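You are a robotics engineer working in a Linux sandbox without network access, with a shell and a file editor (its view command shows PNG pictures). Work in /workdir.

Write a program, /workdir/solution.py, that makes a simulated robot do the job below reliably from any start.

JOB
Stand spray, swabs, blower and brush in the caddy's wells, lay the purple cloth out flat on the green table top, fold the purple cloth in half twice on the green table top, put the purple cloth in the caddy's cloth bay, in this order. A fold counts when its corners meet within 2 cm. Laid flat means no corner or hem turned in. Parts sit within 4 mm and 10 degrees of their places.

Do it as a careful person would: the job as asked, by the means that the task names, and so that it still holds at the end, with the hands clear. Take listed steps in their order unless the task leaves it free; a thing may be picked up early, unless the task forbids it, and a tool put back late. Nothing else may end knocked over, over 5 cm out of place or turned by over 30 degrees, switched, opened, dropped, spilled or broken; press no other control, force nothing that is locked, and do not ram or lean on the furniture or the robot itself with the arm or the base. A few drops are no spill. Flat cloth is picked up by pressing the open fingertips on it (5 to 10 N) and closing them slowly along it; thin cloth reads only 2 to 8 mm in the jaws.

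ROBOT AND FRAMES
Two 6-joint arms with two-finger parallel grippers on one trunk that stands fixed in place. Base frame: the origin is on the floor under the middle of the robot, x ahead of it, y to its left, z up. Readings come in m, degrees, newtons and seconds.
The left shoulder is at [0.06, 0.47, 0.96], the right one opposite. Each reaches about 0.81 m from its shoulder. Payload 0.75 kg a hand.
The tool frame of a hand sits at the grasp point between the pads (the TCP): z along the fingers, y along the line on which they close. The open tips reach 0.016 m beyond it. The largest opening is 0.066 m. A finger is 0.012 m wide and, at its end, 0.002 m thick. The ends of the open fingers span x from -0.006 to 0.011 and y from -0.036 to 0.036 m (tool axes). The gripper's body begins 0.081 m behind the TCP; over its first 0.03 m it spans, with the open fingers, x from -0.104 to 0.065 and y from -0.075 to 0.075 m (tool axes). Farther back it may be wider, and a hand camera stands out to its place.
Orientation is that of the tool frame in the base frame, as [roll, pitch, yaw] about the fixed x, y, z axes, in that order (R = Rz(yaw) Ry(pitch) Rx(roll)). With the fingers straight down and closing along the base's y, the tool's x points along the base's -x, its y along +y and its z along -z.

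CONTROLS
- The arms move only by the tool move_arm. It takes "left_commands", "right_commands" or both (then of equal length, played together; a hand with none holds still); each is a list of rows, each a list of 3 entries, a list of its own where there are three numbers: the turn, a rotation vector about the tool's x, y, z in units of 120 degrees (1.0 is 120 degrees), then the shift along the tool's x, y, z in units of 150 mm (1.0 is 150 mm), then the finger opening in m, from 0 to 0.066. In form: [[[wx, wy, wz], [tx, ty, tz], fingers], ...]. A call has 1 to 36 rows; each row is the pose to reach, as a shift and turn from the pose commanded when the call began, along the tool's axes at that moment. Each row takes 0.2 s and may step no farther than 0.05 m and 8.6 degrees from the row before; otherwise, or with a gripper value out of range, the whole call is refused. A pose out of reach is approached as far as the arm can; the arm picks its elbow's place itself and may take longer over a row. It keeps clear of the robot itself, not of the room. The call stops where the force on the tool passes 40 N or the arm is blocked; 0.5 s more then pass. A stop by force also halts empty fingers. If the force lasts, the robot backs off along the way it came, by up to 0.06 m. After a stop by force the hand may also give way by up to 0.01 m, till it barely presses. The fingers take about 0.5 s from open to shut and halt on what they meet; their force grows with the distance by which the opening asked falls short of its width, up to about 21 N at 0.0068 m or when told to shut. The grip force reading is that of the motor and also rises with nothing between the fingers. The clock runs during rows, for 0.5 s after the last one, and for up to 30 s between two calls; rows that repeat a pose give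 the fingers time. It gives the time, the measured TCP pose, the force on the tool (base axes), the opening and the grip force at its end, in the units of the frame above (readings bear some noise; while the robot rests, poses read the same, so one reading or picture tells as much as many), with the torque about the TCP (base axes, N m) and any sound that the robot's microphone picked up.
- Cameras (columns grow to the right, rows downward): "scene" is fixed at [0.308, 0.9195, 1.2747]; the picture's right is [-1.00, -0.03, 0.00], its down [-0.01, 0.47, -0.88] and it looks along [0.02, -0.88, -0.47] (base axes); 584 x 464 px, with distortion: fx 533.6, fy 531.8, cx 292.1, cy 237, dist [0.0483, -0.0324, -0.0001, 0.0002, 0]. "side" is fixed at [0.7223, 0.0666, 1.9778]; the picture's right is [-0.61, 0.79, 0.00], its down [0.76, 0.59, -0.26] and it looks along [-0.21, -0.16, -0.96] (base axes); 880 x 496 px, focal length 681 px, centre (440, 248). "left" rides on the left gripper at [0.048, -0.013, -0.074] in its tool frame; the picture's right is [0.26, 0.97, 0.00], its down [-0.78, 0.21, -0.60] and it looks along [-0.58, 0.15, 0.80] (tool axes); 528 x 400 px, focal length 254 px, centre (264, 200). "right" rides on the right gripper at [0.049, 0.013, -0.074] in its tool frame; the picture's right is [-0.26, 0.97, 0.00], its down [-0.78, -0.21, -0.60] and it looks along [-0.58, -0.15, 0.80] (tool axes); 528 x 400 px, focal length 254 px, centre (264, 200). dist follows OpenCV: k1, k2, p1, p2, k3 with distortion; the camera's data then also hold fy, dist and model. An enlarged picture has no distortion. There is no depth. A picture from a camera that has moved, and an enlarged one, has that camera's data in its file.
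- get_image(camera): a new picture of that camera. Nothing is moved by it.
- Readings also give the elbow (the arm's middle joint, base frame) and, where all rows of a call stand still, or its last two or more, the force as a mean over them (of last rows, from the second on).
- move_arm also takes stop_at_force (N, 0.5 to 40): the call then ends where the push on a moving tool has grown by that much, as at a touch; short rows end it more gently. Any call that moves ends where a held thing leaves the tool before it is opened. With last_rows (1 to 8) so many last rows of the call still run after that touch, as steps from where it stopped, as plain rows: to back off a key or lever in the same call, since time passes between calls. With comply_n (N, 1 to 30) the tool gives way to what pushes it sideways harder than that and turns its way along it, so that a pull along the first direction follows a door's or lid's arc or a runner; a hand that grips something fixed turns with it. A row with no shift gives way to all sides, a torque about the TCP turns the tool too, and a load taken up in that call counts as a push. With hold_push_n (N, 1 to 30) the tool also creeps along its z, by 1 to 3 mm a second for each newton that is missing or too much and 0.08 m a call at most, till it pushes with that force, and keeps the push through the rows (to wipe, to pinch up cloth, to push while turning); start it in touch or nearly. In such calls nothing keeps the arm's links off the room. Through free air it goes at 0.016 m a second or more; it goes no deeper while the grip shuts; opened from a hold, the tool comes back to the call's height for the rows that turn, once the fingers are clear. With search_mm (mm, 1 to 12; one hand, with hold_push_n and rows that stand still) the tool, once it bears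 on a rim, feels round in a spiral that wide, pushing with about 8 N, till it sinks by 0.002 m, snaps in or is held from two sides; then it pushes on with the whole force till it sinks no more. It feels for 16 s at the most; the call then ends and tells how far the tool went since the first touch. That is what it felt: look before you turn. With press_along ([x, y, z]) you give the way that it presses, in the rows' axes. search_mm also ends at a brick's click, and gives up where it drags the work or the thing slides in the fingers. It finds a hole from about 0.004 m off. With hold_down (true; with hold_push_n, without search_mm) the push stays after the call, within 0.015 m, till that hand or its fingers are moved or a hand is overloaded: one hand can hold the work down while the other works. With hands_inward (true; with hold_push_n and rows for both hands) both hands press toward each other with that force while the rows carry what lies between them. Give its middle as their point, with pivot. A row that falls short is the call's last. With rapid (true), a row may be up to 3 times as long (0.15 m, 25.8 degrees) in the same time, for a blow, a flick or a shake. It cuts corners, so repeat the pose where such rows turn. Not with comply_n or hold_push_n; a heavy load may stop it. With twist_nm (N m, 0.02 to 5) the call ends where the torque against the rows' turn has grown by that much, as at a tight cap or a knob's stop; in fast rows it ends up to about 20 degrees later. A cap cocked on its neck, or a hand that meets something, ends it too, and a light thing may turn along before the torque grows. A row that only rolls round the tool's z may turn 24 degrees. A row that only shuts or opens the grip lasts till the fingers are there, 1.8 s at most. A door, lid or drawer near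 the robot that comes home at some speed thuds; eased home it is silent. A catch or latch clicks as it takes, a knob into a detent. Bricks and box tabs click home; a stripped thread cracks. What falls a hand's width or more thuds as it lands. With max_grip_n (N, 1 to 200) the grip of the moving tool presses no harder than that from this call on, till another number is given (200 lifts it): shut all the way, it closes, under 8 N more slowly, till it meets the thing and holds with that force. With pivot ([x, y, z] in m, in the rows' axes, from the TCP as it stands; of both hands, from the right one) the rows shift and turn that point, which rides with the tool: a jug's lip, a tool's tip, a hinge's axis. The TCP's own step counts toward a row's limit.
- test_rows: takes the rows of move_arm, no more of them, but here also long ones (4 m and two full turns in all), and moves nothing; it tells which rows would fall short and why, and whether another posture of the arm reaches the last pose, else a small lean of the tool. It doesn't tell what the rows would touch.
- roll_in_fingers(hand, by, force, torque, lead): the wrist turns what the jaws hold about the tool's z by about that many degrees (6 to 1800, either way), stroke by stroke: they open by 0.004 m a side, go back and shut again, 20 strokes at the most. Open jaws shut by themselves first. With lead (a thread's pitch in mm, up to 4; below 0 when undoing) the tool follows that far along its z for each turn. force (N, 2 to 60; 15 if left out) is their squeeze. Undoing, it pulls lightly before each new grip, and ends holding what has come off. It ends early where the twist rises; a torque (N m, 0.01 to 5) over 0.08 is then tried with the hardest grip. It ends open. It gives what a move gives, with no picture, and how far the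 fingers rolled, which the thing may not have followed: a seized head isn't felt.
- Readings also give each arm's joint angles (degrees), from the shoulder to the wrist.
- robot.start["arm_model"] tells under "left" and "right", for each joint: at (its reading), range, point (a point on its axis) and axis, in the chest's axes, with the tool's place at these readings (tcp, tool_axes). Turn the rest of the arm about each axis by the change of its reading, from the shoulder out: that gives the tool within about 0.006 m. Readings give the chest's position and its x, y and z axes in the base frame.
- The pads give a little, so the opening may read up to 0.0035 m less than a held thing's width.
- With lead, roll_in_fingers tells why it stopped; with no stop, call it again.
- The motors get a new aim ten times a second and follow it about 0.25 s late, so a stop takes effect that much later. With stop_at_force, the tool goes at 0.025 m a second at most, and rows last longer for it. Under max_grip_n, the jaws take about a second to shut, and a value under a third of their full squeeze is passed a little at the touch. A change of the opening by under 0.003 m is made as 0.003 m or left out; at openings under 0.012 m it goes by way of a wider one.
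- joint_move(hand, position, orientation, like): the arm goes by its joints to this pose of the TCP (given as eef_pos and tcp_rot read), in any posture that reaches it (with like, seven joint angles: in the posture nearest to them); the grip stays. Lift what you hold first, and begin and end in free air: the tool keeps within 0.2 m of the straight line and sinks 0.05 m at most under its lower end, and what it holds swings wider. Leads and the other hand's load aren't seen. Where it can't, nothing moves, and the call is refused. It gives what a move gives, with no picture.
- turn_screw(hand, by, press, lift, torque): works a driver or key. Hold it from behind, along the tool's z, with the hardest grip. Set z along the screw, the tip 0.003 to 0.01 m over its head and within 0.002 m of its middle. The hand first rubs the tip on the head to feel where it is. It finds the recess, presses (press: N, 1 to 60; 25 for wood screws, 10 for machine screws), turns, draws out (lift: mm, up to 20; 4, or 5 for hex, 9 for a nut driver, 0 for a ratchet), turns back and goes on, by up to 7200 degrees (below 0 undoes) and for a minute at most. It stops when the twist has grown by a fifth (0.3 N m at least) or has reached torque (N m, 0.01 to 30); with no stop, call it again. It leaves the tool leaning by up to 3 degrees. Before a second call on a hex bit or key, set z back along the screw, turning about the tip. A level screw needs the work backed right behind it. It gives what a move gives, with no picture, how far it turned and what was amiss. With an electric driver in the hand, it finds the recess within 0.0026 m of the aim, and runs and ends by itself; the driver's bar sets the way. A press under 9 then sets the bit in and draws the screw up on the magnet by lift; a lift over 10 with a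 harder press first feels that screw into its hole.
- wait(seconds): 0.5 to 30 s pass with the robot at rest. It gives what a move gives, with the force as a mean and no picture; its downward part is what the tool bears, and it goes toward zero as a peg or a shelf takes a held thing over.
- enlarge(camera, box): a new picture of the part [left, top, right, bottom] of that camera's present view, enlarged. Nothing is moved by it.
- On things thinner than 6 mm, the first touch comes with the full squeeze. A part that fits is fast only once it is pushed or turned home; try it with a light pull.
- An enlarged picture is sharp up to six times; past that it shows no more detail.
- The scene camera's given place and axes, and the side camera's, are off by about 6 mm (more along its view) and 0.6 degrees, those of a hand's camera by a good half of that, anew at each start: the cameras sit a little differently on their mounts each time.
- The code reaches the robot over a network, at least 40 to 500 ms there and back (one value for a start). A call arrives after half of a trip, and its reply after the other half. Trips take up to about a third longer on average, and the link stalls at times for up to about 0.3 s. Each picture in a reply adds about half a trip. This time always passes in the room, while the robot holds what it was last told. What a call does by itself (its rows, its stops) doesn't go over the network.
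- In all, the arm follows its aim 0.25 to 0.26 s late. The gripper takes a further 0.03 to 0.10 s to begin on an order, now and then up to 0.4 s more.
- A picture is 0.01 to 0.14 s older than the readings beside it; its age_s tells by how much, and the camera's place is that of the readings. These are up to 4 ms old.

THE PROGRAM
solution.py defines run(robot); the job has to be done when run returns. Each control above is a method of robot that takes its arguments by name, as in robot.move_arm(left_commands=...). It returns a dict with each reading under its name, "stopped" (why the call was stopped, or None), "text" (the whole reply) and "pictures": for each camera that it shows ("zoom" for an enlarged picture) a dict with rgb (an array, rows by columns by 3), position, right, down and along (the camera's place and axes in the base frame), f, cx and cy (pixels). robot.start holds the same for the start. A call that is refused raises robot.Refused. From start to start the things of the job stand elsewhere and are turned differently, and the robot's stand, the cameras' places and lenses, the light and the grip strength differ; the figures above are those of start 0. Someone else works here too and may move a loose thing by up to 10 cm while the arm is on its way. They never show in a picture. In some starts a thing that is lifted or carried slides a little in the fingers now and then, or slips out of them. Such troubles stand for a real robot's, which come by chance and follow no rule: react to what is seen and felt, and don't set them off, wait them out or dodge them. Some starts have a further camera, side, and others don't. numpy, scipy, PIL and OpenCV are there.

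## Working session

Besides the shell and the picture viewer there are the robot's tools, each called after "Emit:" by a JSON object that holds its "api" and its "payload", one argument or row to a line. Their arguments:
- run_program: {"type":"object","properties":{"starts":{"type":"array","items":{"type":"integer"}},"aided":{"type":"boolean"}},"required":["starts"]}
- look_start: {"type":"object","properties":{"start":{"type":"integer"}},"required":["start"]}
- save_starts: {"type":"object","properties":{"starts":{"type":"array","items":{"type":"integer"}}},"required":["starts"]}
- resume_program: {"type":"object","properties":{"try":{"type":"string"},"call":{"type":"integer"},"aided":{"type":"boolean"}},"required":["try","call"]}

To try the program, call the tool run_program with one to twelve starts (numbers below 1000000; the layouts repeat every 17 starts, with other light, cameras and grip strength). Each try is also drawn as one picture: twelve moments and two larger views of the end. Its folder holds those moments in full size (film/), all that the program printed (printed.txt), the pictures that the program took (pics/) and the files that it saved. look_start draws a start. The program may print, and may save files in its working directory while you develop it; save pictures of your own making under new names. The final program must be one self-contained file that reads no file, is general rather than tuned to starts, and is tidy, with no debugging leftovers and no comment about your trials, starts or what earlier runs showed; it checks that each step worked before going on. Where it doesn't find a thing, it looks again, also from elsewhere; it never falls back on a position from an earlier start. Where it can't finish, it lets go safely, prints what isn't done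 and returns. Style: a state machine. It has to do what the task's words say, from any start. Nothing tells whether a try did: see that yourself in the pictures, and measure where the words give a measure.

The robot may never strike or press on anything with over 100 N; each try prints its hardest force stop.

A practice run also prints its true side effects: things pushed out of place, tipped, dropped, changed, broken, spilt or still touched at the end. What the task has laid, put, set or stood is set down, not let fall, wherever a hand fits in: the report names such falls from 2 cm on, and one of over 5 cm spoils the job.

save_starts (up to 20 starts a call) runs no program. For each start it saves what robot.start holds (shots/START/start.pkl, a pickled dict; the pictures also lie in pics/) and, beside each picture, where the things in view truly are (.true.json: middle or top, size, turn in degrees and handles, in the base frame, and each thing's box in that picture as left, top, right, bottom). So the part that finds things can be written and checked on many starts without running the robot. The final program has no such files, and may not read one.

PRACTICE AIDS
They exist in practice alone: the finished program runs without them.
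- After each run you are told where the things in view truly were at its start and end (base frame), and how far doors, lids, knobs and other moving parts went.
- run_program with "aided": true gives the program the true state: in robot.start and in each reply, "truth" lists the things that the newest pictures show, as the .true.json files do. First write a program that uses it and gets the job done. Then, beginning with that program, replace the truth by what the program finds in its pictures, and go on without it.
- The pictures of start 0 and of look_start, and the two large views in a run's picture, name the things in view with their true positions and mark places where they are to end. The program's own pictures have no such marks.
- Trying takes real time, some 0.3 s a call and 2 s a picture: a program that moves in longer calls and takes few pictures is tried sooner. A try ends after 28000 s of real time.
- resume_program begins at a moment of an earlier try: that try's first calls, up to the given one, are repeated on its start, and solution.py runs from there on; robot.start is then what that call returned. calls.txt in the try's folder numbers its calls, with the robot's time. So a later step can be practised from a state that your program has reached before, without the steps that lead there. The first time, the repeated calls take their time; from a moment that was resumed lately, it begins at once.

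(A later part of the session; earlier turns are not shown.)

```bash
cd /workdir; cat src/g_spread.py; cat src/e_clothsight.py
```

```text
# ------------------------------------------------------------------ laying the cloth out flat

class Spreader:
    """Opens the cloth: hangs it from two corners and draws it onto the table over the near edge."""

    def __init__(self, hands):
        self.hands, self.site, self.arms = hands, hands.site, hands.arms
        self.smoothed = []      # the corners that were smoothed since the cloth was laid: (place, what it lacked)
        self.tried = []         # the pairs of places at which the cloth could not be lifted
        self.shifts = 0         # how often it was slid since it was lifted

    @property
    def edge(self):
        return max(self.site.table.low[0], Site.STAND_X) + 0.007

    @property
    def brink(self):
        """The x at which the cloth hangs before it is drawn onto the table."""
        return max(self.edge - 0.06, Site.STAND_X + 0.022)

    @property
    def wall(self):
        """The y at which the caddy begins."""
        return self.site.caddy.pose.point(np.r_[Caddy.HALF, 0] * [[1, -1, 0], [-1, -1, 0]])[:, 1].min()

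    @property
    def lane(self):
        """The y along which the left hand draws the cloth, past the caddy."""
        return self.wall - 0.046

    def choose_pairs(self, cloth):
        """Pairs of corners for the left and the right hand, the likeliest ends of one hem first.

        Best, the cloth lies to the right of the way from one to the other: it is then laid with the same face up.
        Of a cloth that was laid before, the left hem is taken: what the hands spoilt then comes to hang free.
        """
        ways = (160, 55), (-160, -55), (55, -55), (90, -90), (125, -125)
        pairs = [(cloth.extreme(a, 0.03), cloth.extreme(b, 0.03)) for a, b in ways]
        if cloth.area < 0.3 * CLOTH_SIDE ** 2:
            left, right = cloth.extreme(80, 0.06), cloth.extreme(-110, 0.075)
            far = cloth.between(left, right)
            pairs = [(far, right), (left, far)][::1 if far.quality > 0.1 else -1] + [(left, right)] + pairs
        pairs = [(left, right) for left, right in pairs if norm(left.tip - right.tip) > 0.1]
        return sorted(pairs, key=lambda pair: sum(norm(pair[0].tip - a) + norm(pair[1].tip - b) < 0.04 for a, b in self.tried))

    def plan_pinches(self, left, right):
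        """For each hand a pose to take its corner in, and how it turns to bring the hem in line; or None."""
        line, choices = unit(right.tip - left.tip), []
        for hand, corner in zip(HANDS, (left, right)):
            hem = max((side * hem for hem in corner.hems for side in (-1, 1)), key=lambda hem: hem @ line)
            way = heading(hem if corner.quality > 0.3 else line)
            by = wrap(-90 - way)
            options = itertools.islice(self.hands.pinches(hand, corner, way, 45), 24)
            turns = ((cost, pose, self.turn_for(hand, pose, by)) for cost, pose in options)
            choices.append([option for option in turns if option[2] is not None])
        pairs = sorted(itertools.product(*choices), key=lambda pair: pair[0][0] + pair[1][0])
        return next(((a[1:], b[1:]) for a, b in pairs[:150] if self.hands.apart(a[1].shifted(0.04 * UP), b[1])), None)

    def turn_for(self, hand, pose, by):
        """The turn of about `by` that the wrist can make on the way to where the cloth is laid, or None."""
        arm, yaw = self.arms[hand], lean_and_yaw(pose.R)[1]
        yaw = arm.bearing(pose.tip) + wrap(yaw - arm.bearing(pose.tip))
        end = np.clip(yaw + by, *((-84, -40) if hand == "left" else (-110, 130)))
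        return end - yaw if abs(end - yaw - by) < 50 else None

    def shift_for(self, cloth, corners):
        """A slide that keeps the cloth on the free table and lets the hands take two of its corners, or None."""
        shifts = np.stack(np.meshgrid(*[np.arange(-0.4, 0.4, 0.02)] * 2), -1).reshape(-1, 2)
        points = cloth.outline[::10] + shifts[:, None]
        front = self.site.caddy.pose.p[0] - Caddy.HALF[0]
        shifts = shifts[(points[..., 0].min(1) > max(self.edge, Site.STAND_X + 0.03) + 0.006)
                        & ((points - (front, self.wall)).min(2).max(1) < -0.015)]

        def strain(by):
            reaches = [norm(corner.tip + by - arm.shoulder[:2]) for corner, arm in zip(corners, self.arms.values())]
            return 0.05 * norm(by) + 10 * norm(np.maximum(np.subtract(reaches, (0.58, 0.66)), 0)) ** 2

        def works(by):
            return self.plan_pinches(*[Corner(corner.tip + by, corner.inward, corner.quality) for corner in corners])

        first = next(filter(works, sorted(shifts, key=strain)[:16]), None)
        if first is None:
            return None
        by = np.mean([by for by in shifts if norm(by - first) < 0.045 and works(by)], axis=0)
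        return by if norm(by) > 0.012 else None

    def shift(self, cloth, by):
        """Slides the whole cloth, by a spot ahead of its middle."""
        DEV.show("   shift", by)  # DEV
        self.shifts += 1
        ahead = 0.55 * ((cloth.outline - cloth.middle) @ unit(by)).max()
        self.hands.drag(cloth.inside(cloth.middle + ahead * unit(by), 0.025), by)

    def hang(self, corners, plan):
        """Lifts the cloth by two corners and stretches it. Returns the hands' axes and their distance."""
        hands = self.hands
        hands.make_way()
        for hand, corner, (pose, _) in zip(HANDS, corners, plan):
            hands.pinch(hand, pose, corner.inward)
        a, b = (self.arms[hand].pose.tip[:2] for hand in HANDS)
        goal, by, way = np.array([self.edge + 0.1, self.lane]), wrap(-90 - heading(b - a)), []
        for share, height in ((0.05, 0.1), (0.3, 0.2), (0.65, 0.29), (1, 0.34)):
            tip = at(a + share * (goal - a), TABLE_Z + height)
            line = at(direction(heading(b - a) + share * by), 0) * min(norm(b - a), 0.26)
            axes = [spin(share * own) @ steeper(pose.R, 45 - 25 * share) for pose, own in plan]
            way.append(hands.both_aloft((tip, tip + line), axes))
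        hands.together(way)
        return axes, hands.stretch() - 0.004

    def lay(self, axes, span, overturned):
        """Draws the hanging cloth onto the table, away from the robot; the table's edge opens what is curled under."""
        hands, edge, brink = self.hands, self.edge, self.brink
        if brink < edge:
            way, far = [(brink, 0.34), (brink, 0.2), (brink, 0.06), (edge + 0.02, 0.04), (edge + 0.1, 0.03)], edge + 0.3
        else:
            way = [(brink + x, height) for x, height in ((0, 0.34), (0, 0.3), (0.05, 0.22), (0.13, 0.13), (0.22, 0.05))]
            far = brink + 0.29

        def places(x):
            return [np.array([x, self.lane - aside]) for aside in (0, span)]

        for x in np.arange(far, way[-1][0], -0.012):
            level = [hands.level_like(hand, [place, place + (0.02, 0)], R) for hand, place, R in zip(HANDS, places(x), axes)]
            if all(R is not None for R in level):
                end = [tip_pose(at(place, TABLE_Z + 0.012), R) for place, R in zip(places(x), level)]
                if hands.apart(*end):
                    break
        else:
            x, overturned = way[-1][0] + 0.04, True
            end = hands.both_aloft([at(place, TABLE_Z + 0.016) for place in places(x)], axes)
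        DEV.snap("hang", "scene")  # DEV
        hands.together([hands.both_aloft([at(place, TABLE_Z + height) for place in places(mark)], axes)
                        for mark, height in way] + [[pose.shifted(0.012 * UP) for pose in end], end])
        DEV.snap("laid"); DEV.show("   laid", overturned, "short %.3f" % (far - x), "t", DEV.time)  # DEV
        hands.middle = np.mean(places(x - 0.1), 0)
        for hand in () if overturned else HANDS[::-1]:
            hands.unpinch(hand)
        hands.release("right")
        self.draw_on(places(x - 0.02), np.array([far - x, 0]))

    def draw_on(self, places, rest):
        """Takes the left hand off the hem between two places; if it was too short, the right draws the cloth on."""
        hands, pose = self.hands, None
        for share in (0.5, 0.65, 0.8, 1) if norm(rest) > 0.01 else ():
            place = places[0] + share * (places[1] - places[0])
            poses = (tip_pose(at(place, TABLE_Z), R) for yaw in (0, 15, 30, 50)
                     for R in hands.levels("right", [place, place + rest], yaw))
            pose = next((pose for pose in poses if all(hands.apart(self.arms["left"].pose.shifted(a * UP), pose.shifted(b * UP))
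                                                       for a, b in ((0, 0), (0, 0.1), (0.06, 0)))), None)
            if pose:
                hands.touch("right", pose, hands.GAP, 3)
                break
        hands.release("left")
        if pose:
            hands.slide("right", rest)
            hands.middle = hands.middle + rest

    def open_out(self, cloth):
        """One step toward an open cloth: slides it within reach, or hangs and lays it."""
        over = self.edge + 0.004 - cloth.outline[:, 0].min()
        if over > 0 and self.shifts < 5:
            hangs = np.ptp(cloth.outline[cloth.outline[:, 0] < self.edge + 0.004, 1])
            self.shift(cloth, np.array([min(over + 0.03 + 0.3 * hangs, 0.12), 0]))
            return
        pairs = self.choose_pairs(cloth)
        for may_shift in self.shifts < 3, self.shifts < 6:
            for left, right in pairs:
                plan = self.plan_pinches(left, right)
                DEV.show("   pair", DEV.which(self.site, left), DEV.which(self.site, right), plan is not None)  # DEV
                if plan:
                    self.tried.append((left.tip, right.tip))
                    self.shifts = 0
                    overturned = (cloth.middle - left.tip) @ direction(heading(right.tip - left.tip) + 90) > 0
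                    self.lay(*self.hang((left, right), plan), overturned)
                    self.tried, self.smoothed = [], []
                    return
                by = self.shift_for(cloth, (left, right)) if may_shift else None
                if by is not None:
                    self.shift(cloth, by)
                    return
        self.shifts = 0
        self.shift(cloth, np.array([self.edge + 0.15, self.lane - 0.13]) - cloth.middle)

    def rough_corners(self, sheet):
        """The corners that are turned in or stand up, and that smoothing has not yet failed to help."""
        rough = []
        for k, tip in enumerate(sheet.corners if sheet.open else []):
            before = [lack for way, lack in self.smoothed if way @ unit(tip - sheet.middle) > 0.8]
            helped = not before or len(before) < 3 and sheet.lacks[k] < before[-1] - 0.004
            if helped and (sheet.lacks[k] > Sheet.ROUND or sheet.raised[k] > 0.005):
                rough.append(k)
        return rough

    def smooth(self, cloth, sheet):
        """Sweeps the rough corners outward, from behind where their tips lie if they are turned in."""
        done, corners = False, self.rough_corners(sheet)
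        for k in corners:
            out, first = unit(sheet.corners[k] - sheet.middle), max(2 * sheet.lacks[k] + 0.018, 0.045)
            if self.hands.smooth(sheet.corners[k] - first * out, out):
                DEV.show("   smoothed", k, "%.3f" % first)  # DEV
                if first > 0.062:
                    self.hands.smooth(sheet.corners[k] - 0.048 * out, out)
                self.smoothed.append((out, sheet.lacks[k]))
                done = True
        if not done and sheet.outline[:, 1].max() > self.wall - 0.09:
            self.shift(cloth, np.array([0, self.wall - 0.11 - sheet.outline[:, 1].max()]))
        elif not done:
            self.smoothed += [(unit(sheet.corners[k] - sheet.middle), 0.0) for k in corners]

    def put_down(self):
        """Lets go of the cloth, wherever the hands are; a hand that holds it aloft first lays it on the table."""
        hands = self.hands
        aloft = [hand for hand, arm in self.arms.items()
                 if hands.holds(hand) and (arm.pose.tip[2] > TABLE_Z + 0.06 or arm.pose.tip[0] < self.edge + 0.08)]
        for hand, arm in self.arms.items():
            arm.aim = arm.read
            if hand not in aloft[-1:] and (arm.opening < 0.02 or arm.pose.tip[2] < TABLE_Z + 0.1):
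                hands.release(hand)
        if hands.span() < 0.3:
            hands.part()
        for hand in aloft[-1:]:
            pose, y = self.arms[hand].pose, self.lane - (0.05 if hand == "left" else 0.15)
            self.site.use(hand)
            way = ((pose.tip, 0.34), ((self.edge + 0.06, y), 0.34), ((self.edge + 0.16, y), 0.12), ((self.edge + 0.22, y), 0.025))
            self.site.move(hand, *[hands.aloft(hand, at(place, TABLE_Z + height), steeper(pose.R, 10)) for place, height in way])
            hands.release(hand)
            hands.middle = np.array([self.edge + 0.15, y])
# ------------------------------------------------------------------ seeing the cloth

CLOTH_Z = TABLE_Z + 0.002
CLOTH_SIDE = 0.31


def purpleness(view):
    """Near 1 on the cloth, 0 off it, passing through one half at its edge."""
    r, g, b, _ = shares(view.rgb * (view.balance / view.balance.mean()), 0.6)
    near = ndimage.binary_dilation(ndimage.binary_opening((b - g > 0.05) & (r - g > 0.015)), iterations=4)
    return np.clip(0.5 + ((r + b) / 2 - g - 0.01) / 0.08, 0, 1) * near


class Corner:
    """A point of the cloth's outline that sticks out."""

    def __init__(self, tip, inward, quality):
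        self.tip, self.inward, self.quality = tip, inward, quality

    @property
    def hems(self):
        return [direction(heading(self.inward) + side) for side in (-45, 45)]


class Footprint:
    """Where the cloth lies: the part of a level plane that no view shows bare."""

    def __init__(self, views, middle, half, cell=0.001, z=CLOTH_Z):
        self.views, self.cell, self.origin, self.z = views, cell, np.asarray(middle)[:2] - half, z
        steps = np.arange(int(2 * half / cell)) * cell
        grid = np.stack(np.broadcast_arrays(self.origin[0] + steps[None], self.origin[1] + steps[:, None], z), -1)
        self.layers = np.array([view.sample(purpleness(view), grid) for view in views])
        self.seen = np.array([view.sample(~view.hidden, grid) > 0.99 for view in views])
        self.pictures = [view.sample(view.rgb, grid) for view in views]
        self.known = self.seen.any(0)
        level = np.where(self.seen, self.layers, 1).min(0) * self.known
        labels, count = ndimage.label(ndimage.binary_closing(level > 0.5, iterations=2))
        sizes = np.bincount(labels.ravel())[1:]
        self.mask = ndimage.binary_fill_holes(labels == 1 + sizes.argmax()) if count else labels > 0
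        self.area = self.mask.sum() * cell ** 2
        self.found = self.area > 3e-4
        if self.found:
            contour = max(cv2.findContours(np.uint8(self.mask), cv2.RETR_EXTERNAL, cv2.CHAIN_APPROX_NONE)[0], key=len)
            self.outline = self.evenly(self.origin + contour[:, 0] * cell)
            self.middle = self.origin + np.array(ndimage.center_of_mass(self.mask))[::-1] * cell

    def registered_views(self):
        """The views, each shifted by the few millimetres that make it agree with the others on a flat outline."""
        widths, seen = self.margins
        shared = seen.all(0)
        if shared.mean() < 0.5:
            return self.views
        views = []
        for view, own in zip(self.views, widths[:, shared] - widths[:, shared].mean(0)):
            shift = least_squares(lambda d: self.normals[shared] @ d - own, [0, 0], loss="cauchy", f_scale=0.001).x
            views.append(view.placed(view.pose.shifted(at(-np.clip(shift, -0.005, 0.005), 0))))
        return views

    @staticmethod
    def evenly(points):
        """The closed line again, counter-clockwise, with a point every millimetre."""
        points = ndimage.gaussian_filter1d(points, 1.0, axis=0, mode="wrap")
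        if cv2.contourArea(np.float32(points), True) < 0:
            points = points[::-1]
        points = np.r_[points, points[:1]]
        length = np.r_[0, np.cumsum(np.linalg.norm(np.diff(points, axis=0), axis=1))]
        marks = np.arange(0, length[-1], 0.001)
        return np.c_[np.interp(marks, length, points[:, 0]), np.interp(marks, length, points[:, 1])]

    def read(self, image, points):
        cells = (np.asarray(points, float) - self.origin) / self.cell
        return ndimage.map_coordinates(np.asarray(image, np.float32), [cells[..., 1], cells[..., 0]], order=1)

    @property
    def unseen(self):
        """The points of the outline beyond which nothing was seen."""
        return self.outline[self.read(ndimage.binary_erosion(self.known, iterations=3), self.outline) < 0.5]

    def normals(self):
        along = np.roll(self.outline, -5, 0) - np.roll(self.outline, 5, 0)
        return np.c_[along[:, 1], -along[:, 0]] / np.maximum(np.linalg.norm(along, axis=1, keepdims=True), 1e-9)

    def rim(self, by):
        """Points, a centimetre apart, that lie so far outside the outline."""
        return self.outline[::10] + by * self.normals[::10]

    def margins(self):
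        """For each view and each point of the outline: how far out the cloth shows, and whether that was seen."""
        strips = self.outline[:, None] + np.arange(-0.003, 0.015, 0.001)[:, None] * self.normals[:, None]
        return (np.array([self.read(layer, strips).sum(1) * 0.001 for layer in self.layers]),
                np.array([self.read(seen, strips).min(1) > 0.5 for seen in self.seen]))

    def blur(self):
        """For each point of the outline, how far the views disagree on it. They agree only at the table's level."""
        widths, seen = self.margins
        spread = np.where(seen, widths, 0).max(0) - np.where(seen, widths, 1).min(0)
        return ndimage.median_filter(np.maximum(spread, 0), 9, mode="wrap")

    def inside(self, point, depth):
        """The place nearest to a point that lies so deep within the outline, or as deep as any."""
        depths = ndimage.distance_transform_edt(self.mask) * self.cell
        places = self.origin + np.argwhere(depths >= min(depth, 0.8 * depths.max()))[:, ::-1] * self.cell
        return places[np.linalg.norm(places - point, axis=1).argmin()]

    def index(self, point):
        return int(np.linalg.norm(self.outline - point, axis=1).argmin())

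    def extreme(self, facing, within=0.02):
        """The point that sticks out farthest toward a heading, or a likely true corner near it."""
        i = int((self.outline @ direction(facing)).argmax())
        tip = self.outline[i]
        near = [corner for corner in self.corners if norm(corner.tip - tip) < (within if corner.quality > 0.1 else 0.02)]
        blunt = Corner(tip, unit(self.outline.take([i - 30, i + 30], 0, mode="wrap").mean(0) - tip), 0.0)
        return max(near, key=lambda corner: corner.quality - 5 * norm(corner.tip - tip), default=blunt)

    def between(self, a, b):
        """The likeliest true corner to the left of the way from one corner to another."""
        aside = heading(b.tip - a.tip) + 90
        likely = (corner for corner in self.corners
                  if corner.quality > 0.1 and (corner.tip - a.tip) @ direction(aside) > 0.03 and norm(corner.tip - b.tip) > 0.1)
        return next(likely, None) or self.extreme(aside)

    def corners(self, leg=22):
        """The points that stick out, the likeliest true corner first."""
        line, count = self.outline, len(self.outline)
        before, after = line - np.roll(line, 12, 0), np.roll(line, -12, 0) - line
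        bend = np.arctan2(before[:, 0] * after[:, 1] - before[:, 1] * after[:, 0], (before * after).sum(1))
        peaks = np.nonzero((bend > 0.7) & (bend == ndimage.maximum_filter1d(bend, 21, mode="wrap")))[0]
        corners = []
        for i in peaks:
            sides, crooked = [], 0.0
            for sign in (-1, 1):
                points = line[(i + sign * np.arange(4, leg + 1)) % count]
                way = np.linalg.svd(points - points.mean(0))[2][0]
                way *= np.sign(way @ (points[-1] - points[0]))
                crooked = max(crooked, np.std((points - points.mean(0)) @ [way[1], -way[0]]))
                sides.append((points.mean(0), way))
            (p, a), (q, b) = sides
            angle = np.degrees(np.arccos(np.clip(a @ b, -1, 1)))
            if not 30 < angle < 140:
                continue
            tip = p + a * np.linalg.solve(np.c_[a, -b], q - p)[0]
            blunt = max(np.linalg.norm(line - tip, axis=1).min() - 0.002, 0)
            faults = [(angle - 90) / 12, blunt / 0.002, crooked / 0.0012,
                      self.raised(tip, a, b) / 0.004, self.uneven(tip, a, b) / 0.08]
            corners.append(Corner(tip, unit(a + b), np.exp(-0.5 * norm(faults) ** 2)))
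        return sorted(corners, key=lambda c: -c.quality)

    def raised(self, tip, a, b):
        """How much the views disagree about a corner's two edges: they agree only at the table's level."""
        worst = 0.0
        for along, other in ((a, b), (b, a)):
            out = -unit(other - along * (other @ along))
            strip = tip + np.arange(0.002, 0.02, 0.002)[:, None, None] * along + np.arange(-0.003, 0.015, 0.001)[:, None] * out
            widths = [self.read(layer, strip).sum(1).mean() * 0.001
                      for layer, seen in zip(self.layers, self.seen) if self.read(seen, strip).min() > 0.5]
            if widths:
                worst = max(worst, np.ptp(widths))
        return worst

    def uneven(self, tip, a, b):
        """How much the shade varies within a corner; a single flat layer is evenly lit."""
        u, v = np.meshgrid(*[np.arange(0.004, 0.024, 0.001)] * 2)
        patch = tip + u[..., None] * a + v[..., None] * b
        shades = [self.read(cv2.GaussianBlur(picture[..., 1], (0, 0), 1.0), patch)
                  for picture, seen in zip(self.pictures, self.seen) if self.read(seen, patch).min() > 0.5]
        return float(np.median([s.std() / (s.mean() + 5) for s in shades])) if shades else 0.1


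class Sheet:
    """The four-sided shape of cloth that lies open or folded. Its corners run counter-clockwise."""

    ROUND = 0.0105      # how much a corner may lack without being turned in

    def __init__(self, cloth):
        angle = cv2.minAreaRect(np.float32(cloth.outline))[2]
        lines = [self.hem(cloth, angle + 90 * k) for k in range(4)]
        self.corners = np.array([np.linalg.solve([a[0], b[0]], [a[1], b[1]]) for a, b in zip(lines[-1:] + lines, lines)])
        self.sides = np.linalg.norm(np.roll(self.corners, -1, 0) - self.corners, axis=1)
        self.area, self.fill = cloth.area, cloth.area / cv2.contourArea(np.float32(self.corners))
        self.outline, self.normals = cloth.outline, cloth.normals
        # how much is missing at each corner, and how far it stands up
        self.lacks = np.array([((cloth.outline - tip) @ unit(self.middle - tip)).min() for tip in self.corners])
        self.raised = np.array([np.sort(cloth.blur.take(cloth.index(tip) + np.arange(-25, 26), mode="wrap"))[-18]
                                for tip in self.corners])

    @staticmethod
    def hem(cloth, facing):
        """The straight side that faces about this way: its outward normal, and its offset along that."""
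        points = cloth.outline[cloth.normals @ direction(facing) > 0.8]
        if len(points) < 20:
            return direction(facing), (cloth.outline @ direction(facing)).max()
        normals = direction(facing + np.arange(-12, 12.1, 0.5)).T
        offsets = normals @ points.T
        marks = offsets.max(1)[:, None] - np.arange(0, 0.03, 0.001)
        beyond = offsets[:, None] - marks[..., None]
        support = np.exp(-0.5 * (beyond / 0.002) ** 2).sum(2) - (beyond > 0.005).sum(2)
        i, j = np.unravel_index(support.argmax(), support.shape)
        return normals[i], marks[i, j] + np.mean(beyond[i, j][abs(beyond[i, j]) < 0.004])

    @property
    def middle(self):
        return self.corners.mean(0)

    @property
    def open(self):
        """Whether it is spread to about its full size, though corners may be turned in."""
        return self.sides.min() > 0.9 * CLOTH_SIDE and self.fill > 0.92 and self.lacks.max() < 0.055

    @property
    def flat(self):
        return self.sides.min() > 0.95 * CLOTH_SIDE and self.area > 0.965 * CLOTH_SIDE ** 2 and self.lacks.max() < self.ROUND

    def folded(self, times):
        """Whether it has the size of the cloth folded in half so often; layers that don't meet make it larger."""
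        sizes = np.sort([self.sides[::2].mean(), self.sides[1::2].mean()])
        excess = sizes - CLOTH_SIDE * np.array([0.5, 1 / times])
        return self.fill > 0.9 and excess.min() > -0.025 and excess.max() < 0.025

    def side_facing(self, way):
        """The number of the side that faces most this way. Side k runs from corner k to the next."""
        return int(np.argmax([unit(self.on_side(k) - self.middle) @ way for k in range(4)]))

    def on_side(self, k, share=0.5):
        return self.corners[k % 4] + share * (self.corners[(k + 1) % 4] - self.corners[k % 4])

    def moved_onto(self, cloth, by, edge):
        """The same shape after a slide of about `by`, fitted to as much of it as lies beyond the table's edge."""
        def placed(x, points):
            return self.middle + by + x[:2] + (points - self.middle) @ spin(x[2] * 200)[:2, :2].T

        keep = np.nonzero(self.outline[:, 0] + by[0] > edge + 0.03)[0][::4]
        depth = (ndimage.distance_transform_edt(cloth.mask) - ndimage.distance_transform_edt(~cloth.mask)) * cloth.cell
        x = np.zeros(3)
        for scale in (0.01, 0.002):
            x = least_squares(lambda x: cloth.read(depth, placed(x, self.outline[keep])), x, loss="cauchy",
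                              f_scale=scale, diff_step=None, jac="3-point", x_scale=0.01).x
        other = copy.copy(self)
        other.corners, other.outline = placed(x, self.corners), placed(x, self.outline)
        other.misfit = np.percentile(abs(cloth.read(depth, other.outline[keep])), 85)
        return other
```

```bash
cd /workdir; cat src/dev.py exp/full.py exp/res.py exp/r1.py exp/r2.py exp/p7.py; ls runs | tail -12; ls states
```

```text
import time as _time, builtins as _bi, traceback as _tb
class TimeUp(BaseException): pass
import pickle as _pickle, base64 as _b64, zlib as _zlib
np.set_printoptions(precision=4, suppress=True, linewidth=220)
class _Dev:
    def __init__(s): s.calls=0; s.time=0; s.truth={}; s.n=0; s.log=[]; s.t=0
    def attach(s, robot):
        s.robot=robot; s.fixed=None
        for t in robot.start.get('truth',[]): s.truth[t['name']]=t
    def show(s,*a): print(*a, flush=True)
    def snap(s, tag, cam='side', centre=None, half=0.33):
        p=s.fixed.get(cam)
        if p is None: return
        v=View(dict(p,rgb=np.zeros((1,1,3),'u1'))); H,W=p['shape']
        c=np.array(centre if centre is not None else s.centre)
        q=v.project(np.array([c+[a*half*.75,b*half*.75,z] for a in(-1,1) for b in(-1,1) for z in ((0,) if cam=='side' else (0,.3))]))
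        lo=np.clip(q.min(0),0,[W,H]); hi=np.clip(q.max(0),0,[W,H])
        r=s.robot.enlarge(camera=cam,box=[int(lo[0]),int(lo[1]),int(hi[0]),int(hi[1])])
        for t in r.get('truth',[]): s.truth[t['name']]=t
        z=View(r['pictures']['zoom']); im=z.rgb
        if cam=='side':
            g=np.linspace(half,-half,440); im=z.sample(im,np.stack(np.broadcast_arrays(c[0]+g[:,None],c[1]+g[None],.745),-1))
        else: im=cv2.resize(im,(556,440))
        s.save(tag,im)
        t=s.truth.get('purple cloth')
        if t and 'truth' in r: print('  snap',s.n-1,tag,np.array(t['own_corners']).tolist(),t['lies_open'],t['top_z'],{k:v for k,v in t.items() if k not in('name','centre','corners','top_z','own_corners','lies_open','box')})
    def save(s,tag,im):
        cv2.imwrite('d%03d_%s.png'%(s.n,tag),np.clip(im,0,255).astype('u1')[...,::-1] if im.ndim==3 else np.clip(im,0,255).astype('u1')); s.n+=1
    def view(s,tag,v,**extra):
        d=dict(png=cv2.imencode('.png',v.rgb)[1],p=v.pose.p,R=v.pose.R,f=v.f,centre=v.centre,hidden=np.packbits(v.hidden),truth=dict(s.truth),**extra)
        if hasattr(v,'hand'): d.update(hp=v.hand.p,hR=v.hand.R,q=v.q,width=v.width,arm=v.arm.name,rp=v.read.p,rR=v.read.R,balance=getattr(v,'balance',None))
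        s.t+=1; s.keep('v%03d_%s'%(s.t,tag),d)
    def keep(s,name,obj):
        open(name+'.pkl','wb').write(_pickle.dumps(obj))
DEV=_Dev()
def dev_state(site):
    st=site.rig.robot.start if not hasattr(site,'start0') else site.start0
    st0={k:v for k,v in st.items() if k not in('pictures','text')}; st0['pictures']={c:dict({k:v for k,v in p.items() if k!='rgb'},shape=p['rgb'].shape[:2] if 'shape' not in p else p['shape'],rgb=np.zeros((1,1,3),'u1')) for c,p in st['pictures'].items()}
    return dict(start=st0,errors={h:a.errors for h,a in site.arms.items()},caddy=site.caddy.place,table=(site.table.low,site.table.high),fingers={h:np.packbits(m) for h,m in site.fingers.items()},balance=site.balance)
def dev_site(robot):
    """A surveyed Site: from the embedded state when resuming, else by surveying."""
    DEV.attach(robot)
    if STATE is None or robot.start.get('time_s',1)==0:
        DEV.fixed={c:dict({k:v for k,v in p.items() if k!='rgb'},shape=p['rgb'].shape[:2]) for c,p in robot.start['pictures'].items()}
        site=Site(Rig(robot)); site.survey(); DEV.keep('state',dev_state(site))
    else:
        here=np.array(robot.get_image(camera='scene')['pictures']['scene']['position']); now=robot.start
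        S=min(_pickle.loads(_zlib.decompress(_b64.b64decode(STATE))),key=lambda S:norm(S['start']['pictures']['scene']['position']-here))
        for h in HANDS: S['start']['pictures'][h]['rgb']=np.zeros((400,528,3),'u1')
        class _R: start=S['start']
        rig=Rig(_R); rig.robot=robot
        if 'left_eef_pos' not in now: now=robot.wait(seconds=.5)
        rig.note(now); site=Site(rig); site.start0=S['start']; DEV.fixed=S['start']['pictures']
        for h,a in rig.arms.items():
            a.errors=S['errors'][h]; a.aim=a.read; a.opening=OPEN if a.width>.06 else (0.0 if now[h+'_finger_force']>3 or a.width<.008 else a.width)
            site.fingers[h]=np.unpackbits(S['fingers'][h])[:400*528].reshape(400,528)>0
        site.balance=S.get('balance',site.balance); site.caddy=Caddy(*S['caddy']); site.table=Table.__new__(Table); site.table.low,site.table.high=S['table']; DEV.keep('state',S)
    DEV.centre=np.array([(site.table.low[0]+site.table.high[0])/2-.03,site.caddy.pose.p[1]-.44,.74])
    return site
def load_view(path):
    d=_pickle.load(open(path,'rb')); v=View.__new__(View); v.rgb=cv2.imdecode(d['png'],1); v.pose=Pose(d['p'],d['R']); v.f=d['f']; v.centre=d['centre']
    H,W=v.rgb.shape[:2]; v.hidden=np.unpackbits(d['hidden'])[:H*W].reshape(H,W)>0; v.d=d
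    v.balance=d.get('balance'); v.balance=np.ones(3,'f') if v.balance is None else v.balance; v.paints=None
    if 'hp' in d: v.hand=Pose(d['hp'],d['hR']); v.q=d['q']; v.width=d['width']; v.read=Pose(d['rp'],d['rR'])
    return v
def dev_foot(tag,fp,site=None,marks=(),size=440):
    im=np.clip(np.where(fp.seen[0][...,None],fp.pictures[0],np.where(fp.seen[-1][...,None],fp.pictures[-1],fp.pictures[len(fp.pictures)//2]))*1.25,0,255).astype('u1').copy()
    px=lambda p:tuple(np.round((np.asarray(p)[:2]-fp.origin)/fp.cell).astype(int))
    if fp.found:
        for p,b in list(zip(fp.outline,fp.blur))[::2]: cv2.circle(im,px(p),1,(255,255,255) if b<.003 else (255,128,0) if b<.006 else (255,0,0),-1)
    if site is not None and 'purple cloth' in DEV.truth:
        for p in DEV.mine(site,DEV.truth['purple cloth']['own_corners']): cv2.circle(im,px(p),5,(255,255,0),1)
    for a,b in marks: cv2.arrowedLine(im,px(a),px(b),(0,255,255),2,tipLength=.1)
    im=np.ascontiguousarray(im.transpose(1,0,2)[::-1,::-1]); n=im.shape[0]
    for c in (fp.corners if fp.found else []):
        q=n-1-np.array(px(c.tip))[::-1]; cv2.putText(im,'%d'%(c.quality*100),tuple(int(t) for t in q-[6,4]),0,.5,(255,40,40),2 if c.quality>.2 else 1)
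    DEV.save(tag,cv2.resize(im,(size,size),interpolation=cv2.INTER_AREA))
def _mine(site,p):
    if 'yellow cleaning caddy' in DEV.truth: c=DEV.truth['yellow cleaning caddy']['centre']
    else: c=np.round((site.caddy.place[:2]-[0,.04])/.05)*.05+[0,.04]
    return site.caddy.pose.point(np.array(p)-[c[0],c[1],.74])
DEV.mine=_mine; DEV.foot=dev_foot
TN={'spray':'blue spray bottle','swabs':'white swab pot','blower':'red dust blower','brush':'dusting brush'}
class Spy:
    def __init__(s,r): s.r=r; s.start=r.start; s.Refused=r.Refused; s.n=0
    def __getattr__(s,n):
        f=getattr(s.r,n)
        def g(**k):
            if _time.time()>getattr(DEV,'deadline',1e18): raise TimeUp()
            o=f(**k); s.n+=1; DEV.calls=s.n
            if isinstance(o,dict):
                for t in o.get('truth',[]) or []: DEV.truth[t['name']]=t
                DEV.time=o.get('time_s',getattr(DEV,'time',0))
                snd=[l for l in o.get('text','').splitlines() if 'sound' in l or 'heard' in l]
                if o.get('stopped') or snd: print('   !!',n,str(o.get('stopped'))[:110],snd)
            return o
        return g
def _things(site,names):
    o=[]
    for n in names:
        t=DEV.truth.get(TN[n]); th=site.things[n]
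        o.append('%s %.2f %s'%(n,th.fit,((th.along(th.shape.height/2)-DEV.mine(site,t['centre']))*1e3).round().astype(int) if t else th.foot.round(3)))
    print('   notice',' | '.join(o))
def _offset(n):
    t=DEV.truth.get(TN[n]); c=DEV.truth.get('yellow cleaning caddy')
    if not t or not c: return ''
    w=Caddy(*c['centre'][:2],np.radians(c['yaw']+90)).well(n)
    return 'true %s %s'%(((np.array(t['centre'])-[0,0,SHAPES[n].height/2]-w)*1e3).round().astype(int),t['tilt'])
DEV.things=_things; DEV.offset=_offset

def _scanned(site,fp,views,tag='scan'):
    for v in views: DEV.view(tag,v,caddy=site.caddy.place,table=(site.table.low,site.table.high))
    t=DEV.truth.get('purple cloth'); DEV.foot(tag,fp,site)
    if not fp.found: print('   scan: nothing'); return
    print('   %s d%03d area %.2f'%(tag,DEV.n-1,fp.area/CLOTH_SIDE**2),'' if not len(fp.unseen) else 'PART%d'%len(fp.unseen),*([] if not t else ['open',t['lies_open'],(DEV.mine(site,t['own_corners'])*1e3-[0,0,740]).round().astype(int).tolist()]))
def _which(site,c):
    t=DEV.truth.get('purple cloth')
    if not t: return 'q%.2f'%c.quality
    d=np.linalg.norm(DEV.mine(site,t['own_corners'])[:,:2]-c.tip,axis=1); return '#%d+%d q%.2f'%(d.argmin(),d.min()*1e3,c.quality)
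DEV.scanned=_scanned; DEV.which=_which

def _sheet(site,s):
    t=DEV.truth.get('purple cloth'); r=lambda a:(np.array(a)*1e3).round().astype(int).tolist()
    if s.fill>.85 and s.sides.min()>.12: print('     sheet',r(s.sides),'fill %.2f'%s.fill,'lacks',r(s.lacks),'raised',r(s.raised),'at',r(s.corners[s.corners.sum(1).argmin()]),*([] if not t else ['pairs',sorted(r([norm(np.subtract(a,b)) for a,b in itertools.combinations(t['own_corners'],2)]))]))
def _way(F,way):
    if not getattr(DEV,'ways',0): return
    for pair in way: print('     ',*['%s y%4.0f l%3.0f %s%s'%((p.tip*1e3-[0,0,740]).round().astype(int),lean_and_yaw(p.R)[1],np.degrees(norm(lean_and_yaw(p.R)[0])),'' if F.hands.clear(p,0.) else 'HIT',''if F.site.allows(h,p,opening=0.,margin=1.4) else 'FAR') for h,p in zip(HANDS,pair)],'' if F.hands.apart(*pair) else 'CLASH')
DEV.sheet=_sheet; DEV.way=_way
MINUTES=50
def print(*a,**k):
    with open('log.txt','a') as f: _bi.print(*a,file=f)
def dev_job(robot):
    robot=Spy(robot); DEV.attach(robot); DEV.t0=_time.time(); DEV.deadline=DEV.t0+60*MINUTES; DEV.trail=[]
    DEV.fixed={c:dict({k:v for k,v in p.items() if k!='rgb'},shape=p['rgb'].shape[:2]) for c,p in robot.start['pictures'].items()}
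    return robot,Job(robot)
def dev_state_hook(job,state):
    site=job.site
    if site.table is not None:
        DEV.centre=np.array([(site.table.low[0]+site.table.high[0])/2-.03,site.caddy.pose.p[1]-.36,.74])
        if state.__name__=='inspect' and 'inspect' not in DEV.trail: DEV.keep('state',dev_state(site))
    DEV.trail.append(state.__name__)
    print(state.__name__,job.name or '','call',DEV.calls,'t',DEV.time,'real %.1f'%((_time.time()-DEV.t0)/60))
DEV.state=dev_state_hook
def run(robot):
    robot,job=dev_job(robot); end='done'
    try: job.run(job.survey)
    except GiveUp as e: end='GIVEUP %s'%e
    except TimeUp: end='TIMEUP'
    except Exception: end='CRASH'; print(_tb.format_exc())
    cloth=[s for s in DEV.trail if s in('spread','smooth','fold','stow','recover','fetch','give_up')]
    _bi.print(end,len(job.stocker.seated),' '.join(cloth),'calls',DEV.calls,'real %.0f'%((_time.time()-DEV.t0)/60)); print('END',end)
# resumed job: FOLDS = folds done so far, STEPS = how many states to run
def dev_resume(robot,folds,steps):
    robot=Spy(robot); site=dev_site(robot); DEV.t0=_time.time(); DEV.trail=['inspect']
    job=Job.__new__(Job); Job.__init__.__globals__['Site'],keep=(lambda rig:site),Site
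    Job.__init__.__globals__['Rig'],keep2=(lambda r:None),Rig
    job.__init__(robot); Job.__init__.__globals__['Site']=keep; Job.__init__.__globals__['Rig']=keep2
    for n in SHAPES: site.things[n]=Thing(n,site.caddy.well(n,Caddy.FLOOR_Z)); job.stocker.seated.append(n)
    DEV.job=job; job.folds=folds; robot.get_image(camera='scene'); job.hands.middle=DEV.mine(site,DEV.truth['purple cloth']['centre'])[:2]
    def hook(job,state):
        DEV.trail.append(state.__name__)
        if len(DEV.trail)>steps+1: raise TimeUp()
        print(state.__name__,'call',DEV.calls,'real %.1f'%((_time.time()-DEV.t0)/60))
    DEV.state=hook
    try: job.run(job.inspect)
    except TimeUp: pass
def run(robot): dev_resume(robot,1,5)
def run(robot): dev_resume(robot,2,3)
def run(robot):
    try: dev_resume(robot,1,3)
    finally: pass
    job=DEV.job; H=job.hands; sh=job.sheet
    def tell(tag):
        DEV.snap(tag,'scene')
        print('   ',tag,[a.force for a in H.arms.values()],'real %.1f'%((_time.time()-DEV.t0)/60),'call',DEV.calls)
    k=int((sh.corners@[-1,1]).argmin()); tip=sh.corners[k]; c=sh.corners[(k+2)%4]; d=unit(tip-c)
    print(H.stroke([c+.03*d],tip-.075*d,tip+.005*d)); tell('diag')
    H.scan(flat=True); sh=Sheet(H.seen); DEV.sheet(job.site,sh)
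    k=int((sh.corners@[-1,1]).argmin()); tip=sh.corners[k]; c=sh.corners[(k+2)%4]; d=unit(tip-c)
    a=unit(sh.corners[(k+1)%4]-c); b=unit(sh.corners[(k-1)%4]-c); a,b=(a,b) if a[0]>b[0] else (b,a)
    print(H.stroke([c+.02*a+w*b for w in(.1,.08,.06,.04,.02)],tip-.07*a-.02*b,tip+.005*a-.02*b)); tell('along')
    H.scan(flat=True); sh=Sheet(H.seen); DEV.sheet(job.site,sh)
077_start18
077_start19
077_start20
077_start21
077_start22
077_start23
077_start25
077_start27
077_start29
077_start30
077_start31
078_start11
0.pkl
051_11.pkl
12.pkl
2.pkl
3.pkl
4.pkl
8.pkl
```

```bash
cd /workdir; ls -t exp | head -40 | tr '\n' ' '; echo; for r in runs/04[5-9]* runs/05* runs/06* runs/07[0-6]*; do echo "$r $(ls $r | grep -c '^d') $(grep -c . $r/printed.txt)"; done | tr '\n' ';'; ls runs/078_start11
```

```text
res.py p7.py full.py p6.py r2.py r1.py p5.py p4.py p3.py p2.py p1.py t1.py r.py common.py s1.py three.py e14.py i4.py i3.py i2.py i1.py e13.py two.py e12.py e11.py e10.py e9.py e8.py e7.py e6.py e5.py e5lib.py e4.py e3.py e2.py e1.py 
runs/045_start3 2 33;runs/046_start4 0 8;runs/047_start3 6 15;runs/048_start3 6 10;runs/049_start0 0 1;runs/049_start1 0 1;runs/049_start11 0 1;runs/049_start12 0 1;runs/049_start14 0 1;runs/049_start2 0 1;runs/049_start3 0 1;runs/049_start4 0 1;runs/049_start6 0 1;runs/049_start7 0 1;runs/049_start8 0 1;runs/049_start9 0 1;runs/050_start14 0 1;runs/050_start3 2 1;runs/051_start0 30 1;runs/051_start1 21 1;runs/051_start11 14 1;runs/051_start12 22 1;runs/051_start14 27 1;runs/051_start2 24 1;runs/051_start3 23 1;runs/051_start4 24 1;runs/051_start6 23 1;runs/051_start7 16 1;runs/051_start8 21 1;runs/051_start9 27 1;runs/052_start3 1 76;runs/052_start9 1 67;runs/053_start11 4 23;runs/054_start11 1 12;runs/055_start11 7 18;runs/056_start11 5 17;runs/057_start11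 0 1;runs/058_start11 0 1;runs/059_start11 0 1;runs/060_start11 0 1;runs/061_start11 5 13;runs/062_start11 0 11;runs/063_start11 6 20;runs/064_start11 11 33;runs/065_start11 0 26;runs/066_start11 6 22;runs/067_start11 9 22;runs/068_start11 14 39;runs/069_start11 16 46;runs/070_start11 8 19;runs/071_start11 6 15;runs/072_start11 6 13;runs/073_start11 0 9;runs/074_start11 6 14;runs/075_start11 8 28;runs/076_start11 2 16;calls.txt
d000_scan.png
d001_ridge.png
d002_ridge.png
d003_corner.png
d004_view.png
d005_up.png
d006_down.png
d007_open.png
d008_smoothed.png
d009_smoothed.png
d010_scan.png
film
film.png
pics
printed.txt
solution.py
state.pkl
v001_scan.pkl
v002_scan.pkl
v003_scan.pkl
v004_scan.pkl
v005_scan.pkl
v006_scan.pkl
```

```bash
cd /workdir; cat runs/078_start11/printed.txt | cut -c1-330 | head -60
```

```text
inspect call 2 real 0.0
   scan d000 area 0.51  open 0.5 [[304, -166, 2], [611, -150, 2], [624, -147, 1], [306, -163, 1]]
     sheet [151, 317, 156, 317] fill 1.01 lacks [2, -2, 0, 0] raised [1, 2, 2, 1] at [311, -165] pairs [4, 13, 305, 307, 318, 321]
fold call 11 real 0.5
      sure left 1 17
      miss left [-0.3 -2.4  2.7] -0.001
      miss right [ 0.6 -1.3  1.2] -0.002
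   ridge (array([ 1.9, -0.4,  7.1]), 'yaw -88 lean 30 slope 0.052', array([-2. ,  5.4, 12. ])) (array([-0.1,  1.7,  3.3]), 'yaw -87 lean 10 slope 0.048', array([-1.8, -2.2,  8.6]))
   !! move_arm stopped in row 2 (right hand): the held thing left the tool; the commanded pose is now the measured one []
        cut short at [0.0359, 0.0347] [array([ 1.7, -1.4,  3.3]), array([1. , 0.4, 4.8])]
  snap 1 ridge [[0.315, -0.162, 0.752], [0.596, -0.164, 0.742], [0.608, -0.161, 0.741], [0.316, -0.158, 0.741]] 0.48 0.757 {}
      hover [-1.1  1.5  0.3] [-0.5 -0.2  2.1]
      hover [-1.2  1.8  0.8] [-0.4  0.   2.3]
      hover [-0.2  1.   2.5] [-0.2  0.1  2.4]
         (array([-2.4, -1.6,  8.9]), 0.0149, array([-2.4,  3.5, -1.3])) (array([-3.6,  2.4,  5.9]), 0.0145, array([-2.7, -2.9, -1.5]))
         (array([-2.4, -3.2, 10.3]), 0.0031, array([-0.7, -0.1,  0.3])) (array([-3.3,  2.6,  6.2]), 0.0074, array([-1.6, -1.2,  0.8]))
  snap 2 ridge [[0.318, -0.16, 0.755], [0.595, -0.164, 0.742], [0.608, -0.161, 0.741], [0.313, -0.154, 0.741]] 0.47 0.759 {}
  snap 5 up [[0.33, -0.154, 0.87], [0.49, -0.181, 0.742], [0.505, -0.181, 0.741], [0.317, -0.067, 0.768]] 0.34 0.877 {}
   corner [ 0.5069 -0.1793] [ 0.1961 -0.0145] [0.0031, 0.0016]
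  snap 6 down [[0.467, -0.17, 0.755], [0.494, -0.181, 0.742], [0.508, -0.18, 0.741], [0.378, -0.081, 0.751]] 0.26 0.765 {}
   placed [-0.4 -2.1  0.5] [0.7 1.1 1.3]
  snap 7 open [[0.479, -0.177, 0.752], [0.493, -0.182, 0.742], [0.508, -0.181, 0.741], [0.378, -0.081, 0.75]] 0.26 0.768 {}
  snap 8 smoothed [[0.492, -0.181, 0.741], [0.488, -0.18, 0.742], [0.5, -0.18, 0.741], [0.377, -0.075, 0.749]] 0.27 0.771 {}
  snap 9 smoothed [[0.491, -0.174, 0.741], [0.487, -0.173, 0.742], [0.5, -0.173, 0.741], [0.376, -0.07, 0.747]] 0.26 0.761 {}
inspect call 54 real 5.6
   scan d010 area 0.27  open 0.26 [[489, -171, 1], [485, -170, 2], [498, -170, 1], [374, -68, 7]]
     sheet [158, 161, 168, 152] fill 1.01 lacks [-1, 3, 6, 3] raised [3, 1, 2, 2] at [334, -156] pairs [4, 9, 13, 152, 155, 161]
Traceback (most recent call last):
  File "solution.py", line 2952, in run
    print(H.stroke([c+.03*d],tip-.075*d,tip+.005*d)); tell('diag')
          ~~~~~~~~^^^^^^^^^^^^^^^^^^^^^^^^^^^^^^^^^
  File "solution.py", line 2102, in stroke
    self.touch(holder, a, 0.0, self.PUSH)
    ~~~~~~~~~~^^^^^^^^^^^^^^^^^^^^^^^^^^^
  File "solution.py", line 1965, in touch
    self.site.move(hand, low, step=0.02)
    ~~~~~~~~~~~~~~^^^^^^^^^^^^^^^^^^^^^^
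  File "solution.py", line 1041, in move
    stopped = self.rig.go(hand, *poses, **options)
  File "solution.py", line 410, in go
    return self.follow({name: poses}, openings=None if opening is None else {name: opening}, **options)
           ~~~~~~~~~~~^^^^^^^^^^^^^^^^^^^^^^^^^^^^^^^^^^^^^^^^^^^^^^^^^^^^^^^^^^^^^^^^^^^^^^^^^^^^^^^^^
  File "solution.py", line 382, in follow
    raise Trouble(f"the {name} hand's way leads out of its reach")
<run_path>.Trouble: the left hand's way leads out of its reach
```

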